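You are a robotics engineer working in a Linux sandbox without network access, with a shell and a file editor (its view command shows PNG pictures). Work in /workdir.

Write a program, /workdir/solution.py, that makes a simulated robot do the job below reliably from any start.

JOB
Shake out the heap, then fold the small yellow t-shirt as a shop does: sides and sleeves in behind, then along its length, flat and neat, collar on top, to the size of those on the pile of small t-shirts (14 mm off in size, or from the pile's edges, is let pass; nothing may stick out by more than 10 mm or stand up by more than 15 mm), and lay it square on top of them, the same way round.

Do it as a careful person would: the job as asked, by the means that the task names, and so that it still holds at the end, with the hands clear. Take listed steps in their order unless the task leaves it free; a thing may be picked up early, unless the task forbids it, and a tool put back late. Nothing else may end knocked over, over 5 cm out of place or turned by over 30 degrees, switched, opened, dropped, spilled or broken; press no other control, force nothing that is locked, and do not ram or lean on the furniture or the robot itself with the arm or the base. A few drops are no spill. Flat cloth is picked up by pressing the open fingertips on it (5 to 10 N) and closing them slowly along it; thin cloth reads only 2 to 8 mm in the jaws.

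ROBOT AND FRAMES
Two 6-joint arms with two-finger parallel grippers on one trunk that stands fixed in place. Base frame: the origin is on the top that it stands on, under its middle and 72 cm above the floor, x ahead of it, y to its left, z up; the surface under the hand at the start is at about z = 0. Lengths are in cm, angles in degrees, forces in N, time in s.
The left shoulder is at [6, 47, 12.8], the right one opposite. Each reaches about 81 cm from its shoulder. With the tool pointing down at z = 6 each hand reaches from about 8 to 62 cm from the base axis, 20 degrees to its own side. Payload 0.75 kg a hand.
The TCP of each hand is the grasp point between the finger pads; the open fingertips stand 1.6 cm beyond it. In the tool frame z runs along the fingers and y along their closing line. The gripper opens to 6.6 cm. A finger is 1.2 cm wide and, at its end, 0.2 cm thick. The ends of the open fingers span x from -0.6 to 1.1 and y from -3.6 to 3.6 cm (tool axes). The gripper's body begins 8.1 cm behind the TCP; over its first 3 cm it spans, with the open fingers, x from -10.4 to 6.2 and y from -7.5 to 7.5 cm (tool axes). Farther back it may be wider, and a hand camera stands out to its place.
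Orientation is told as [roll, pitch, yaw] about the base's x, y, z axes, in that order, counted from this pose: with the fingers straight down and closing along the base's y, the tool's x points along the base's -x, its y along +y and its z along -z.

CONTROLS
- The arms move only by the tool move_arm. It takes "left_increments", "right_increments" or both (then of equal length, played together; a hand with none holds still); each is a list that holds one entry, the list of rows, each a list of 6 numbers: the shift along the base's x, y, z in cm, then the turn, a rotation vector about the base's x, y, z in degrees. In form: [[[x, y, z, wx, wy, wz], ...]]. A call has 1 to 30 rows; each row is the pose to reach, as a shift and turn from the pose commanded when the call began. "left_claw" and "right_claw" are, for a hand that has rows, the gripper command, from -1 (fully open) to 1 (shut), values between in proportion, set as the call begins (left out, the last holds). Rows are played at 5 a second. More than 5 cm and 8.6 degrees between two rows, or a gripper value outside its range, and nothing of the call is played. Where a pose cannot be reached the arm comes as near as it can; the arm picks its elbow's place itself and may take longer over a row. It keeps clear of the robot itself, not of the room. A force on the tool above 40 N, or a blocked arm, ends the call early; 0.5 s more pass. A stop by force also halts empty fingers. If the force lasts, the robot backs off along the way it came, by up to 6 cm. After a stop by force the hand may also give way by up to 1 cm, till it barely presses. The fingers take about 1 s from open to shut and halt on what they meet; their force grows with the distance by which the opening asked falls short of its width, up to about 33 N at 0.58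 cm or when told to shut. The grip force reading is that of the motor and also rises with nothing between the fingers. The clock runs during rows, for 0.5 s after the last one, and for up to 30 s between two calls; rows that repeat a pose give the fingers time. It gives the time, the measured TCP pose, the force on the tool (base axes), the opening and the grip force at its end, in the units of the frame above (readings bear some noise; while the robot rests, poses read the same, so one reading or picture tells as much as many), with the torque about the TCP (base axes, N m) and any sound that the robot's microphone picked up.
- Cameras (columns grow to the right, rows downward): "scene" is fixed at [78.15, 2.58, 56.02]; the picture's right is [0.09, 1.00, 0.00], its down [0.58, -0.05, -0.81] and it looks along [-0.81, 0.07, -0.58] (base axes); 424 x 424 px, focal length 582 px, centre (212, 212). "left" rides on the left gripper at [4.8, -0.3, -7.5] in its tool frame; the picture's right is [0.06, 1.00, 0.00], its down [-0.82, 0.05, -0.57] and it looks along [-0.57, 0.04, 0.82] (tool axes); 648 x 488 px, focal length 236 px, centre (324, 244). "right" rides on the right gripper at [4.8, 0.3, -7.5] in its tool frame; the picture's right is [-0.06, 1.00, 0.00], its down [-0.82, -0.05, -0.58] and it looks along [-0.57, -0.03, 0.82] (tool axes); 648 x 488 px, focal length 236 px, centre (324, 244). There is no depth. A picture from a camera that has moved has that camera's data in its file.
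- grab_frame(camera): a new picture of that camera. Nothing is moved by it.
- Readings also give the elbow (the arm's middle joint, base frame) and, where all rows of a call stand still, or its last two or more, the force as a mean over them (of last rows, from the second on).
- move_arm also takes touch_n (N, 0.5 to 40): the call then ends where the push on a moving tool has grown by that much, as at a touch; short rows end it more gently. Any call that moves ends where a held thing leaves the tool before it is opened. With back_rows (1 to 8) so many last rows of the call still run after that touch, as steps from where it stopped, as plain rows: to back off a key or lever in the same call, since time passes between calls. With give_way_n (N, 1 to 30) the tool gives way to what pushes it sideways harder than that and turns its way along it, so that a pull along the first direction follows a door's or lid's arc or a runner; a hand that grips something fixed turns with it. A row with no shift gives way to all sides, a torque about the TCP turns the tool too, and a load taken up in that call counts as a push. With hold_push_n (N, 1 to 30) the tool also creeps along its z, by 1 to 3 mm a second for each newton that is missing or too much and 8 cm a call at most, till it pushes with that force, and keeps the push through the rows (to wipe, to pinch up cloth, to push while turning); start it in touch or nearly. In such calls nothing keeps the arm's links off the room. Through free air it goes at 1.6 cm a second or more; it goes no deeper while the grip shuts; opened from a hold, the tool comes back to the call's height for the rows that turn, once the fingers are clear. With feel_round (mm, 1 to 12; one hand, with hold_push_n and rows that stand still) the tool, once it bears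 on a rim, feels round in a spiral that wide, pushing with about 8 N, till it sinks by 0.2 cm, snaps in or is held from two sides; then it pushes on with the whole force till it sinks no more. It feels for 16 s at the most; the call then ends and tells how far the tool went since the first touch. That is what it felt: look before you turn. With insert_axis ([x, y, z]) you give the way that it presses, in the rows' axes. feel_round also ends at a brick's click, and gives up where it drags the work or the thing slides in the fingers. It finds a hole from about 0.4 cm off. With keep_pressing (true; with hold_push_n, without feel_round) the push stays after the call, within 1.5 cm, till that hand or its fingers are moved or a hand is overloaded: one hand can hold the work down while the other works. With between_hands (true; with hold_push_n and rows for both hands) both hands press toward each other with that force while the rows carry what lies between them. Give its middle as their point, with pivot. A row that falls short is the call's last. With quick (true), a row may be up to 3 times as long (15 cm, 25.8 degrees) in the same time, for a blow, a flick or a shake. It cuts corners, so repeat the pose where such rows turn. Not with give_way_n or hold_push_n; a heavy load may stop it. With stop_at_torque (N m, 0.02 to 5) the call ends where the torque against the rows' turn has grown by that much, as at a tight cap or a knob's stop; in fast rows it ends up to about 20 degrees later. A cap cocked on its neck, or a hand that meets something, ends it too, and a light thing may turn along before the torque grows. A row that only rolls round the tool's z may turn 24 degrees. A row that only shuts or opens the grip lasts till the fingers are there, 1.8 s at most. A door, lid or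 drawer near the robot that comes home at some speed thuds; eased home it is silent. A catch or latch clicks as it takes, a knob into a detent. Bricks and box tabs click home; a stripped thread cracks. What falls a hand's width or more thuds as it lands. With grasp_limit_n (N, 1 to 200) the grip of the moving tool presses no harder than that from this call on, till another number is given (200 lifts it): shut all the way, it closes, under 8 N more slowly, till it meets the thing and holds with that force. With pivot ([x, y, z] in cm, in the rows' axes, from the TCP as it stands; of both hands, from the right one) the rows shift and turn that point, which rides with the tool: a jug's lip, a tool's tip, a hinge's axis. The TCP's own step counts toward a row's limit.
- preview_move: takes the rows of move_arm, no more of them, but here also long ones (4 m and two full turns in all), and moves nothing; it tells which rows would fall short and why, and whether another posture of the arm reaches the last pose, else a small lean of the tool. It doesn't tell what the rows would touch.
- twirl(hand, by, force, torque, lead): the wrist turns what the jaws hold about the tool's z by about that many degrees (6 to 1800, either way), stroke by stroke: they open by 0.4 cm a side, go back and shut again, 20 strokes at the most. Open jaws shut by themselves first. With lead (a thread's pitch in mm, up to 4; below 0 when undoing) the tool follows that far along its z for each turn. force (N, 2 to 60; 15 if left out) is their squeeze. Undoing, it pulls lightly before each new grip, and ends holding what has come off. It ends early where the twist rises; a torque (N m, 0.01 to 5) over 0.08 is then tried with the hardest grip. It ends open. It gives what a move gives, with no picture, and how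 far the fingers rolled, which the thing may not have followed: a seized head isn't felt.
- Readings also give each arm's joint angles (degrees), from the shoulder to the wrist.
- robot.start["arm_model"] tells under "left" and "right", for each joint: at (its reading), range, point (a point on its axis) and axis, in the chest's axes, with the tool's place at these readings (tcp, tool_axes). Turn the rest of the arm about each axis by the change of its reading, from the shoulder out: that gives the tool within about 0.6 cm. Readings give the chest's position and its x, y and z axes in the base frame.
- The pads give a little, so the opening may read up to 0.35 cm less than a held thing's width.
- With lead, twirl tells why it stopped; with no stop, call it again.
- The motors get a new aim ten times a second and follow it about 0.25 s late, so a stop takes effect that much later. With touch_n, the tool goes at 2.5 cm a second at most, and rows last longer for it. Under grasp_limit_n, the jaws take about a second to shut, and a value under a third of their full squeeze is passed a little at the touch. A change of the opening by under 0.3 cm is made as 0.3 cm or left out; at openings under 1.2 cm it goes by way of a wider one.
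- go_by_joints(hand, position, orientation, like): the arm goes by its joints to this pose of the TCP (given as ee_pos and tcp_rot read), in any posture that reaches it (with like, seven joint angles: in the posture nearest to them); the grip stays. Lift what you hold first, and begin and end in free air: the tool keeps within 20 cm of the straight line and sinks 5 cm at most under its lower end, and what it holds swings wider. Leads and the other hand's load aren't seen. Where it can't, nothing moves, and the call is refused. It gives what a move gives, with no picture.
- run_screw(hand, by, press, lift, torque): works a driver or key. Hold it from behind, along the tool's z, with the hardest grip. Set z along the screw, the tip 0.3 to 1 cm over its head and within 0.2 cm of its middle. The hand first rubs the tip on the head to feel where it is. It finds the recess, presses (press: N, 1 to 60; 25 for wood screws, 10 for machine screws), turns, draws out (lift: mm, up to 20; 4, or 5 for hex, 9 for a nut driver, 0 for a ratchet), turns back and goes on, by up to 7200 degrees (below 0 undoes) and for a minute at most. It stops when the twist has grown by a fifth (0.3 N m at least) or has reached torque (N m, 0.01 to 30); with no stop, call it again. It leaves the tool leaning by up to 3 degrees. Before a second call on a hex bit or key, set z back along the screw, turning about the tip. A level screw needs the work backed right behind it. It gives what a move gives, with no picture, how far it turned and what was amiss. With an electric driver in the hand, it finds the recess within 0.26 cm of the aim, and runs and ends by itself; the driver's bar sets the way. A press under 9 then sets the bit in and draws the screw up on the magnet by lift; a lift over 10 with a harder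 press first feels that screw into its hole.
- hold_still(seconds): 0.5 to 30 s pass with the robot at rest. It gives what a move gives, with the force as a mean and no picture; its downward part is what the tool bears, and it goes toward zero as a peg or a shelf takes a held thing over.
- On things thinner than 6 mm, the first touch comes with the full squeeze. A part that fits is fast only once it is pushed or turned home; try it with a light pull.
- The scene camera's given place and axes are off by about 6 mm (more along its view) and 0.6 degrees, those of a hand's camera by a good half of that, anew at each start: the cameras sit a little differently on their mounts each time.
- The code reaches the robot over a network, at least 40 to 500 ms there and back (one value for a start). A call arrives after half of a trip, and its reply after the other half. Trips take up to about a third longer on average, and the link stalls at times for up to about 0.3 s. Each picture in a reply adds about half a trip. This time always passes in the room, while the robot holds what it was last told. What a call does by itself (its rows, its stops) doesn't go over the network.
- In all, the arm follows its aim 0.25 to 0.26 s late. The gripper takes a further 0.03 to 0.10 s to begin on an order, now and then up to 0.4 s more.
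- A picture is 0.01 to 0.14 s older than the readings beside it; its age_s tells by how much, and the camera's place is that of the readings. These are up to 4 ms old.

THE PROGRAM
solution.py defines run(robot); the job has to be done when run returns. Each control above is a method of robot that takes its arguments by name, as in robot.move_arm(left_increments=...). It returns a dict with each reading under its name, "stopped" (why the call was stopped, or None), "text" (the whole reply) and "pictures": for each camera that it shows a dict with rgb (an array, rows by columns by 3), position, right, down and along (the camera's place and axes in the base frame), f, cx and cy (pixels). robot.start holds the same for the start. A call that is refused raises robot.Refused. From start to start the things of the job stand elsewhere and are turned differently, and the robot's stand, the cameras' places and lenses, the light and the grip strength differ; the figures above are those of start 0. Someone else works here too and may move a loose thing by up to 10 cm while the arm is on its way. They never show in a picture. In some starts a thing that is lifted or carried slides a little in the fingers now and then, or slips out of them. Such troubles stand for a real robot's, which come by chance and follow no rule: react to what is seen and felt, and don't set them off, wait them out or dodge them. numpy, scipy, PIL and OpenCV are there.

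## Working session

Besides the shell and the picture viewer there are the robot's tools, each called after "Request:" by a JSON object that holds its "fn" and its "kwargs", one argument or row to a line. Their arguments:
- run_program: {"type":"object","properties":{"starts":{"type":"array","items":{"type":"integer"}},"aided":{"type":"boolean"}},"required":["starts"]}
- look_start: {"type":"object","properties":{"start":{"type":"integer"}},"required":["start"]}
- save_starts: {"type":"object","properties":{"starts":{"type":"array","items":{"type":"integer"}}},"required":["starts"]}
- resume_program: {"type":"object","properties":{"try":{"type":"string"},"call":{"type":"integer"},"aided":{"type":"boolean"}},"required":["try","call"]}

Start 0 reads:
t: 0.0
left_ee_pos: [28.07, 21.6, 30.92]
left_tcp_rot: [0.6, 0.4, -0.2]
left_ft_force: [-0.1, -0.4, 0.4]
left_torque: [-0.02, 0.01, 0.01]
left_finger_gap: 6.59
left_grasp_force: 0.0
left_joint angles: [49.0, -1.8, 0.0, 76.6, -0.1, 106.1, 48.8]
left_elbow: [9.3, 43.2, 42.99]
right_ee_pos: [34.14, -8.65, 22.49]
right_tcp_rot: [-0.6, 0.7, 0.2]
right_ft_force: [0.1, 0.2, 0.2]
right_torque: [0.01, 0.0, -0.01]
right_finger_gap: 6.59
right_grasp_force: 0.1
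right_joint angles: [53.6, 25.6, 0.0, 54.4, 0.2, 100.9, 53.4]
right_elbow: [16.89, -32.19, 37.3]
chest position: [-0.0, -0.01, 12.79]
chest axes: [[1.0, 0.0, 0.0], [0.0, 1.0, 0.0], [0.0, 0.0, 1.0]]
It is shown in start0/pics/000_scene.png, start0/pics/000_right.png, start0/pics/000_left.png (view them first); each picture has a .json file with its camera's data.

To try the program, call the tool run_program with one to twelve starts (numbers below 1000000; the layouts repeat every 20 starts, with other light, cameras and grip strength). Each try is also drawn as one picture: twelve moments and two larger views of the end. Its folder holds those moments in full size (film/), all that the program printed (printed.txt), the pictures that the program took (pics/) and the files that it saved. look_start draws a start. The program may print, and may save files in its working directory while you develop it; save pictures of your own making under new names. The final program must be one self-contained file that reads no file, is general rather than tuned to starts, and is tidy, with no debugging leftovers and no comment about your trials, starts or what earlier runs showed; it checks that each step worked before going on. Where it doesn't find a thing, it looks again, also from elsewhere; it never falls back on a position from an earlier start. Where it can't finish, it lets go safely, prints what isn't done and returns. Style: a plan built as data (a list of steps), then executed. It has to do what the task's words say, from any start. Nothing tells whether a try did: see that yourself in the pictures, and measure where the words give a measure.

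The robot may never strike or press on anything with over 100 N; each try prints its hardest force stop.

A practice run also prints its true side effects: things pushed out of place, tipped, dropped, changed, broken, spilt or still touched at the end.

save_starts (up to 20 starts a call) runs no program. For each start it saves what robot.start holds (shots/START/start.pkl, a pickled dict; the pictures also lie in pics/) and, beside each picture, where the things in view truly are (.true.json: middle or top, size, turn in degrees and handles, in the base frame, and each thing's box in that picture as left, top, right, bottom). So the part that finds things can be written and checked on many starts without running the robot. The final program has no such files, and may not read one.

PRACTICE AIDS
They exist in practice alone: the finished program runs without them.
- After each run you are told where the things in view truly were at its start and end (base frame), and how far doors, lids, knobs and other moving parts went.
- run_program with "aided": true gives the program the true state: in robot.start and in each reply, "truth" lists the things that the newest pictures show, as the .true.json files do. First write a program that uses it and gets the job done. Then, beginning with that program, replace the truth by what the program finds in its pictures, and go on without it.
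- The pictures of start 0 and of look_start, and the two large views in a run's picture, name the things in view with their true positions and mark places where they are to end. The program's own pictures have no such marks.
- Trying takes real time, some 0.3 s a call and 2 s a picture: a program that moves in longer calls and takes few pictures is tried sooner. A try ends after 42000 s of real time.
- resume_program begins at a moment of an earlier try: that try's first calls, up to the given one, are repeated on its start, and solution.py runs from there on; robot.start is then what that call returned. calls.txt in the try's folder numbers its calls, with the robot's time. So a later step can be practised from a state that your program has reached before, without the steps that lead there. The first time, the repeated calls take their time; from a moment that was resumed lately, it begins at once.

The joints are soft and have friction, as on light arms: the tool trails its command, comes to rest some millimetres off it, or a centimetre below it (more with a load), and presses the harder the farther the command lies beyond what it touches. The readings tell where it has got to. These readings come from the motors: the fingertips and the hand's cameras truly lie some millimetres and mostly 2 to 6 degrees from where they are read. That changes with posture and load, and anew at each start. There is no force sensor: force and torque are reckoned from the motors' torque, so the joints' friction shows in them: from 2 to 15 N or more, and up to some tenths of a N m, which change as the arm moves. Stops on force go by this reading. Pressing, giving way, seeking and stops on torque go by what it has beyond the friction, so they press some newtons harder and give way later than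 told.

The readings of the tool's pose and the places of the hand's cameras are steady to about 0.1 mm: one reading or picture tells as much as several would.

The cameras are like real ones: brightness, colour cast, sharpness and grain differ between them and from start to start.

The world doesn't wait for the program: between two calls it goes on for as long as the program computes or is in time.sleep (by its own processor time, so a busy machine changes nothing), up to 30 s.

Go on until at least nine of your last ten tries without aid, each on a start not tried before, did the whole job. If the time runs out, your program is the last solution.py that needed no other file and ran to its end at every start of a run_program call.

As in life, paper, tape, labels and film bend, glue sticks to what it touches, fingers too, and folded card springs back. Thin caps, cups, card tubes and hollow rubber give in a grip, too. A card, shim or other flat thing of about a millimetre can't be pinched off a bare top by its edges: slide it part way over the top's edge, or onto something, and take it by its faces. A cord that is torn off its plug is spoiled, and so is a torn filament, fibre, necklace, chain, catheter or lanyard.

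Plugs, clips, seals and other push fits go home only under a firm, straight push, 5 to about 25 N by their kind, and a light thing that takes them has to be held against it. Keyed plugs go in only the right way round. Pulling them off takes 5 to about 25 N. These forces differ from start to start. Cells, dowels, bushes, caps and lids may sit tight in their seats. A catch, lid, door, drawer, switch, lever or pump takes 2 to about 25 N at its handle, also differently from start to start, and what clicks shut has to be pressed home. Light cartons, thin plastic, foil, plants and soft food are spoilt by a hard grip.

```bash
cd /workdir; ls -laR . | head -50; cat start0/pics/*.json; nproc; free -g; python3 -V; pip list 2>/dev/null
```

```text
.:
total 16
drwxr-xr-x  4 agent agent 4096 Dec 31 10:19 .
drwxr-xr-x 22 root  root  4096 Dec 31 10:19 ..
drwxr-xr-x  2 agent agent 4096 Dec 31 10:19 pics
drwxr-xr-x  3 agent agent 4096 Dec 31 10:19 start0

./pics:
total 8
drwxr-xr-x 2 agent agent 4096 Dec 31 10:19 .
drwxr-xr-x 4 agent agent 4096 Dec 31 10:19 ..

./start0:
total 12
drwxr-xr-x 3 agent agent 4096 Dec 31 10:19 .
drwxr-xr-x 4 agent agent 4096 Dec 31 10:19 ..
drwxr-xr-x 2 agent agent 4096 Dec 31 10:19 pics

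./start0/pics:
total 1064
drwxr-xr-x 2 agent agent   4096 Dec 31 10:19 .
drwxr-xr-x 3 agent agent   4096 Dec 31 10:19 ..
-rw-r--r-- 1 agent agent    193 Jan  1  1970 000_left.json
-rw-r--r-- 1 agent agent 375107 Jan  1  1970 000_left.png
-rw-r--r-- 1 agent agent    196 Jan  1  1970 000_right.json
-rw-r--r-- 1 agent agent 411295 Jan  1  1970 000_right.png
-rw-r--r-- 1 agent agent    191 Jan  1  1970 000_scene.json
-rw-r--r-- 1 agent agent 277518 Jan  1  1970 000_scene.png
{"position": [23.28, 21.24, 38.28], "right": [-0.056, 0.9984, 0.011], "down": [0.8219, 0.0399, 0.5682], "along": [0.5669, 0.0409, -0.8228], "f": 235.7, "cx": 324.0, "cy": 244.0, "age_s": 0.034}{"position": [29.59, -8.26, 30.0], "right": [0.0566, 0.9983, -0.0125], "down": [0.8247, -0.0397, 0.5641], "along": [0.5628, -0.0423, -0.8256], "f": 235.7, "cx": 324.0, "cy": 244.0, "age_s": 0.016}{"position": [78.15, 2.58, 56.02], "right": [0.0875, 0.9962, 0.0], "down": [0.581, -0.051, -0.8123], "along": [-0.8092, 0.0711, -0.5833], "f": 582.5, "cx": 212.0, "cy": 212.0, "age_s": 0.071}2
               total        used        free      shared  buff/cache   available
Mem:               3           0           3           0           0           3
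Swap:              0           0           0
Python 3.13.15
```

View /workdir/start0/pics/000_scene.png

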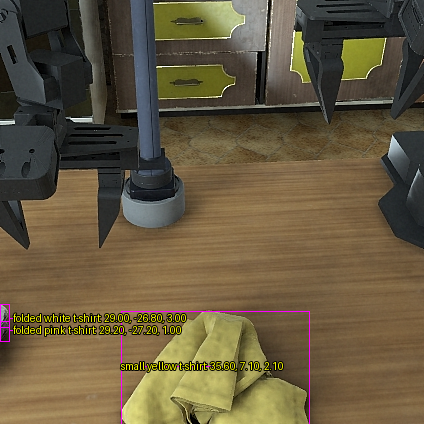

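View /workdir/start0/pics/000_right.png

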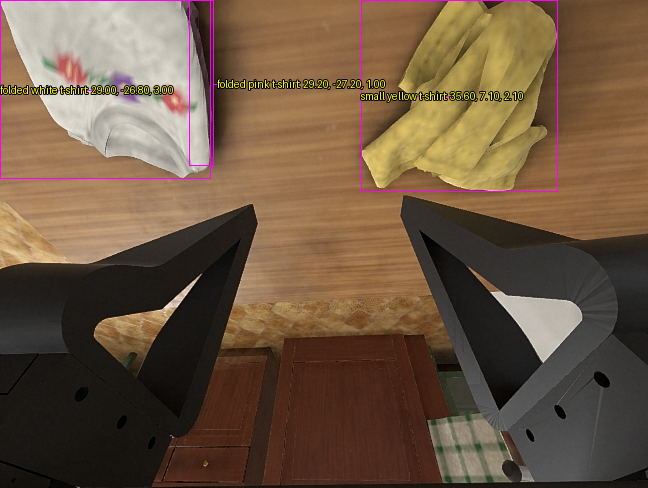

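View /workdir/start0/pics/000_left.png

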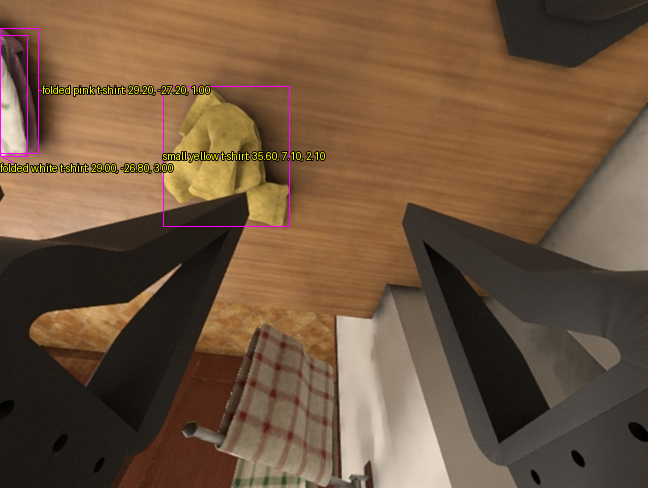

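Request:
{"fn": "save_starts", "kwargs": {
  "starts": [0,1,2,3,4,5,6,7,8,9,10,11,12,13,14,15,16,17,18,19]
}}

```text
shots/0: start.pkl, pics/000_scene.true.json, pics/000_right.true.json, pics/000_left.true.json
shots/1: start.pkl, pics/000_scene.true.json, pics/000_right.true.json, pics/000_left.true.json
shots/2: start.pkl, pics/000_scene.true.json, pics/000_right.true.json, pics/000_left.true.json
shots/3: start.pkl, pics/000_scene.true.json, pics/000_right.true.json, pics/000_left.true.json
shots/4: start.pkl, pics/000_scene.true.json, pics/000_right.true.json, pics/000_left.true.json
shots/5: start.pkl, pics/000_scene.true.json, pics/000_right.true.json, pics/000_left.true.json
shots/6: start.pkl, pics/000_scene.true.json, pics/000_right.true.json, pics/000_left.true.json
shots/7: start.pkl, pics/000_scene.true.json, pics/000_right.true.json, pics/000_left.true.json
shots/8: start.pkl, pics/000_scene.true.json, pics/000_right.true.json, pics/000_left.true.json
shots/9: start.pkl, pics/000_scene.true.json, pics/000_right.true.json, pics/000_left.true.json
shots/10: start.pkl, pics/000_scene.true.json, pics/000_right.true.json, pics/000_left.true.json
shots/11: start.pkl, pics/000_scene.true.json, pics/000_right.true.json, pics/000_left.true.json
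shots/12: start.pkl, pics/000_scene.true.json, pics/000_right.true.json, pics/000_left.true.json
shots/13: start.pkl, pics/000_scene.true.json, pics/000_right.true.json, pics/000_left.true.json
shots/14: start.pkl, pics/000_scene.true.json, pics/000_right.true.json, pics/000_left.true.json
shots/15: start.pkl, pics/000_scene.true.json, pics/000_right.true.json, pics/000_left.true.json
shots/16: start.pkl, pics/000_scene.true.json, pics/000_right.true.json, pics/000_left.true.json
shots/17: start.pkl, pics/000_scene.true.json, pics/000_right.true.json, pics/000_left.true.json
shots/18: start.pkl, pics/000_scene.true.json, pics/000_right.true.json, pics/000_left.true.json
shots/19: start.pkl, pics/000_scene.true.json, pics/000_right.true.json, pics/000_left.true.json
```

Request:
{"fn": "look_start", "kwargs": {
  "start": 1
}}

```text
t: 0.0
left_ee_pos: [38.41, 31.59, 25.37]
left_tcp_rot: [0.4, 0.7, -0.1]
left_ft_force: [0.4, 0.5, 0.5]
left_torque: [0.01, 0.01, -0.01]
left_finger_gap: 6.61
left_grasp_force: 0.1
left_joint angles: [25.5, 0.6, 0.0, 84.4, 0.0, 95.8, 25.3]
left_elbow: [11.71, 44.3, 42.71]
right_ee_pos: [34.84, -5.53, 22.4]
right_tcp_rot: [-0.9, 0.6, 0.3]
right_ft_force: [-0.8, -1.0, -1.1]
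right_torque: [0.0, 0.01, -0.01]
right_finger_gap: 6.61
right_grasp_force: 0.0
right_joint angles: [55.2, 35.0, 0.0, 38.8, 0.0, 107.3, 54.9]
right_elbow: [18.61, -28.9, 33.99]
chest position: [-0.0, 0.0, 12.81]
chest axes: [[1.0, 0.0, 0.0], [0.0, 1.0, 0.0], [0.0, 0.0, 1.0]]
pictures: runs/002_start1/pics/000_scene.png, runs/002_start1/pics/000_right.png, runs/002_start1/pics/000_left.png
```

```bash
cd /workdir; ls shots/0 shots/0/pics; cat shots/0/pics/*.true.json; python3 -c "
import pickle, numpy as np
s=pickle.load(open('shots/0/start.pkl','rb'))
for k,v in s.items():
    if k=='pictures':
        for c,p in v.items(): print(c,{a:(b if a!='rgb' else b.shape) for a,b in p.items()})
    else: print(repr(k),':',v)
import scipy, cv2, PIL; print(scipy.__version__, cv2.__version__, np.__version__)
"; python3 -c "help('modules')" 2>/dev/null | tail -80; which gcc cc g++
```

```text
shots/0:
pics
start.pkl

shots/0/pics:
000_left.json
000_left.png
000_left.true.json
000_right.json
000_right.png
000_right.true.json
000_scene.json
000_scene.png
000_scene.true.json
{"time_s": 0.0, "things": [{"name": "small yellow t-shirt", "centre": [35.6, 7.1, 2.1], "corners": [[28.6, 11.4, 2.7], [25.6, 4.1, 0.9], [42.9, -1.9, 1.4], [45.2, 15.7, 0.3]], "top_z": 6.2, "own_corners": [[42.1, -0.5, 0.2], [41.7, 4.7, 2.2], [45.3, 14.6, 0.3], [25.8, 5.3, 0.1]], "lies_open": 0.26, "neck": [40.3, 14.9, 0.8], "box": [163, 86, 289, 226]}, {"name": "folded white t-shirt", "centre": [29.0, -26.8, 3.0], "size": [16.3, 17.8, 2.0], "yaw": -112.0, "tilt": 0, "foot_top_z": [2.0, 4.0], "box": [0, 35, 27, 156]}, {"name": "folded pink t-shirt", "centre": [29.2, -27.2, 1.0], "size": [16.3, 17.8, 2.0], "yaw": -113.0, "tilt": 0, "foot_top_z": [0.0, 2.0], "box": [0, 28, 38, 153]}]}{"time_s": 0.0, "things": [{"name":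 "small yellow t-shirt", "centre": [35.6, 7.1, 2.1], "corners": [[28.6, 11.4, 2.7], [25.6, 4.1, 0.9], [42.9, -1.9, 1.4], [45.2, 15.7, 0.3]], "top_z": 6.2, "own_corners": [[42.1, -0.5, 0.2], [41.7, 4.7, 2.2], [45.3, 14.6, 0.3], [25.8, 5.3, 0.1]], "lies_open": 0.26, "neck": [40.3, 14.9, 0.8], "box": [361, 0, 557, 191]}, {"name": "folded white t-shirt", "centre": [29.0, -26.8, 3.0], "size": [16.3, 17.8, 2.0], "yaw": -112.0, "tilt": 0, "foot_top_z": [2.0, 4.0], "box": [0, 0, 210, 178]}, {"name": "folded pink t-shirt", "centre": [29.2, -27.2, 1.0], "size": [16.3, 17.8, 2.0], "yaw": -113.0, "tilt": 0, "foot_top_z": [0.0, 2.0], "box": [189, 0, 213, 165]}]}{"time_s": 0.0, "things": [{"name": "small yellow t-shirt", "centre": [35.6, 7.1, 2.1], "corners": [[28.6, 11.4, 2.7], [25.6, 4.1, 0.9], [42.9, -1.9, 1.4], [45.2, 15.7, 0.3]], "top_z": 6.2, "own_corners": [[42.1, -0.5, 0.2], [41.7, 4.7, 2.2], [45.3, 14.6, 0.3], [25.8, 5.3, 0.1]], "lies_open": 0.26, "neck": [40.3, 14.9, 0.8], "box": [121, 311, 309, 424]}, {"name": "folded white t-shirt", "centre": [29.0, -26.8, 3.0], "size": [16.3, 17.8, 2.0], "yaw": -112.0, "tilt": 0, "foot_top_z": [2.0, 4.0], "box": [0, 304, 9, 327]}, {"name": "folded pink t-shirt", "centre": [29.2, -27.2, 1.0], "size": [16.3, 17.8, 2.0], "yaw": -113.0, "tilt": 0, "foot_top_z": [0.0, 2.0], "box": [0, 321, 9, 341]}]}'stopped' : None
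'text' : t: 0.0
left_ee_pos: [28.07, 21.6, 30.92]
left_tcp_rot: [0.6, 0.4, -0.2]
left_ft_force: [-0.1, -0.4, 0.4]
left_torque: [-0.02, 0.01, 0.01]
left_finger_gap: 6.59
left_grasp_force: 0.0
left_joint angles: [49.0, -1.8, 0.0, 76.6, -0.1, 106.1, 48.8]
left_elbow: [9.3, 43.2, 42.99]
right_ee_pos: [34.14, -8.65, 22.49]
right_tcp_rot: [-0.6, 0.7, 0.2]
right_ft_force: [0.1, 0.2, 0.2]
right_torque: [0.01, 0.0, -0.01]
right_finger_gap: 6.59
right_grasp_force: 0.1
right_joint angles: [53.6, 25.6, 0.0, 54.4, 0.2, 100.9, 53.4]
right_elbow: [16.89, -32.19, 37.3]
chest position: [-0.0, -0.01, 12.79]
chest axes: [[1.0, 0.0, 0.0], [0.0, 1.0, 0.0], [0.0, 0.0, 1.0]]
't' : 0.0
'left_ee_pos' : [28.07, 21.6, 30.92]
'left_tcp_rot' : [0.6, 0.4, -0.2]
'left_ft_force' : [-0.1, -0.4, 0.4]
'left_torque' : [-0.02, 0.01, 0.01]
'left_finger_gap' : 6.59
'left_grasp_force' : 0.0
'left_joint angles' : [49.0, -1.8, 0.0, 76.6, -0.1, 106.1, 48.8]
'left_elbow' : [9.3, 43.2, 42.99]
'right_ee_pos' : [34.14, -8.65, 22.49]
'right_tcp_rot' : [-0.6, 0.7, 0.2]
'right_ft_force' : [0.1, 0.2, 0.2]
'right_torque' : [0.01, 0.0, -0.01]
'right_finger_gap' : 6.59
'right_grasp_force' : 0.1
'right_joint angles' : [53.6, 25.6, 0.0, 54.4, 0.2, 100.9, 53.4]
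'right_elbow' : [16.89, -32.19, 37.3]
'chest position' : [-0.0, -0.01, 12.79]
'chest axes' : [[1.0, 0.0, 0.0], [0.0, 1.0, 0.0], [0.0, 0.0, 1.0]]
scene {'position': array([78.15,  2.58, 56.02]), 'right': array([0.0875, 0.9962, 0.    ]), 'down': array([ 0.581 , -0.051 , -0.8123]), 'along': array([-0.8092,  0.0711, -0.5833]), 'f': 582.5, 'cx': 212.0, 'cy': 212.0, 'age_s': 0.071, 'rgb': (424, 424, 3)}
right {'position': array([29.59, -8.26, 30.  ]), 'right': array([ 0.0566,  0.9983, -0.0125]), 'down': array([ 0.8247, -0.0397,  0.5641]), 'along': array([ 0.5628, -0.0423, -0.8256]), 'f': 235.7, 'cx': 324.0, 'cy': 244.0, 'age_s': 0.016, 'rgb': (488, 648, 3)}
left {'position': array([23.28, 21.24, 38.28]), 'right': array([-0.056 ,  0.9984,  0.011 ]), 'down': array([0.8219, 0.0399, 0.5682]), 'along': array([ 0.5669,  0.0409, -0.8228]), 'f': 235.7, 'cx': 324.0, 'cy': 244.0, 'age_s': 0.034, 'rgb': (488, 648, 3)}
'arm_model' : {'left': {'at': [49.05, -1.85, 0.0, 76.55, -0.07, 106.07, 48.83], 'range': [[-175.0, 175.0], [-104.0, 70.0], [0.0, 0.0], [2.0, 178.0], [-175.0, 175.0], [-105.0, 126.0], [-175.0, 175.0]], 'point': [[6.0, 47.0, -4.8], [6.0, 47.0, 0.0], [6.0, 47.0, 0.0], [9.27, 43.24, 30.18], [21.91, 28.66, 35.45], [28.23, 21.38, 38.09], [28.15, 21.49, 27.62]], 'axis': [[0.0, 0.0, -1.0], [0.7553, 0.6554, 0.0], [0.0, 0.0, 0.0], [0.7553, 0.6554, 0.0], [-0.6322, 0.7285, -0.2638], [0.7551, 0.6556, 0.0011], [0.008, -0.0109, 0.9999]], 'slides': [False, False, False, False, False, False, False], 'tcp': [28.08, 21.6, 18.12], 'tool_axes': [[-1.0, 0.0027, 0.0073], [0.0028, 0.9999, 0.0109], [-0.0072, 0.0109, -0.9999]]}, 'right': {'at': [53.64, 25.62, 0.0, 54.43, 0.21, 100.89, 53.39], 'range': [[-175.0, 175.0], [-104.0, 70.0], [0.0, 0.0], [2.0, 178.0], [-175.0, 175.0], [-105.0, 126.0], [-175.0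, 175.0]], 'point': [[6.0, -47.0, -4.8], [6.0, -47.0, 0.0], [6.0, -47.0, 0.0], [16.87, -32.23, 24.48], [28.55, -16.36, 27.93], [34.39, -8.43, 29.66], [34.26, -8.55, 19.19]], 'axis': [[0.0, 0.0, 1.0], [-0.8053, 0.5928, 0.0], [0.0, 0.0, 0.0], [-0.8053, 0.5928, 0.0], [0.5839, 0.7932, 0.1727], [-0.8057, 0.5923, 0.0037], [-0.0128, -0.0112, -0.9999]], 'slides': [False, False, False, False, False, False, False], 'tcp': [34.15, -8.65, 9.69], 'tool_axes': [[-0.9999, -0.0041, 0.012], [-0.0043, 0.9999, -0.0111], [-0.012, -0.0112, -0.9999]]}}
1.16.1 4.12.0 2.3.5
__future__          _string             fileinput           resource
__hello__           _strptime           fnmatch             rlcompleter
__phello__          _struct             fractions           robot_link
_abc                _suggestions        fsspec              runpy
_aix_support        _symtable           ftplib              sched
_android_support    _sysconfig          functools           scipy
_apple_support      _sysconfigdata__linux_x86_64-linux-gnu gc                  secrets
_ast                _testbuffer         genericpath         select
_asyncio            _testcapi           getopt              selectors
_bisect             _testclinic         getpass             shelve
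_blake2             _testclinic_limited gettext             shlex
_bz2                _testexternalinspection glfw                shutil
_codecs             _testimportmultiple glob                signal
_codecs_cn          _testinternalcapi   graphlib            site
_codecs_hk          _testlimitedcapi    grp                 smtplib
_codecs_iso2022     _testmultiphase     gzip                socket
_codecs_jp          _testsinglephase    hashlib             socketserver
_codecs_kr          _thread             heapq               sqlite3
_codecs_tw          _threading_local    hmac                sre_compile
_collections        _tokenize           html                sre_constants
_collections_abc    _tracemalloc        http                sre_parse
_colorize           _typing             idlelib             ssl
_compat_pickle      _uuid               imaplib             stat
_compression        _warnings           importlib           statistics
_contextvars        _weakref            importlib_resources string
_csv                _weakrefset         inspect             stringprep
_ctypes             _xxtestfuzz         io                  struct
_ctypes_test        _zoneinfo           ipaddress           subprocess
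_curses             abc                 itertools           symtable
_curses_panel       absl                json                sys
_datetime           antigravity         keyword             sysconfig
_dbm                argparse            linecache           syslog
_decimal            array               locale              tabnanny
_elementtree        ast                 logging             tarfile
_functools          asyncio             lzma                tempfile
_gdbm               atexit              mailbox             termios
_hashlib            base64              marshal             test
_heapq              bdb                 math                textwrap
_imp                binascii            mimetypes           this
_interpchannels     bisect              mmap                threading
_interpqueues       builtins            modulefinder        time
_interpreters       bz2                 mujoco              timeit
_io                 cProfile            multiprocessing     tkinter
_ios_support        calendar            netrc               token
_json               cmath               ntpath              tokenize
_locale             cmd                 nturl2path          tomllib
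_lsprof             code                numbers             trace
_lzma               codecs              numpy               traceback
_markupbase         codeop              opcode              tracemalloc
_md5                collections         operator            tty
_multibytecodec     colorsys            optparse            turtle
_multiprocessing    compileall          os                  turtledemo
_opcode             concurrent          pathlib             types
_opcode_metadata    configparser        pdb                 typing
_operator           contextlib          pickle              typing_extensions
_osx_support        contextvars         pickletools         unicodedata
_pickle             copy                pkgutil             unittest
_posixshmem         copyreg             platform            urllib
_posixsubprocess    csv                 plistlib            uuid
_py_abc             ctypes              poplib              venv
_pydatetime         curses              posix               warnings
_pydecimal          cv2                 posixpath           wave
_pyio               dataclasses         pprint              weakref
_pylong             datetime            profile             webbrowser
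_pyrepl             dbm                 pstats              wsgiref
_queue              decimal             pty                 xml
_random             difflib             pwd                 xmlrpc
_sha1               dis                 py_compile          xxlimited
_sha2               doctest             pyclbr              xxlimited_35
_sha3               email               pydoc               xxsubtype
_signal             encodings           pydoc_data          zipapp
_sitebuiltins       ensurepip           pyexpat             zipfile
_socket             enum                queue               zipimport
_sqlite3            errno               quopri              zipp
_sre                etils               random              zlib
_ssl                faulthandler        re                  zoneinfo

Enter any module name to get more help.  Or, type "modules spam" to search
for modules whose name or summary contain the string "spam".
which: no gcc in (/usr/local/sbin:/usr/local/bin:/usr/sbin:/usr/bin:/sbin:/bin)
which: no cc in (/usr/local/sbin:/usr/local/bin:/usr/sbin:/usr/bin:/sbin:/bin)
which: no g++ in (/usr/local/sbin:/usr/local/bin:/usr/sbin:/usr/bin:/sbin:/bin)
```

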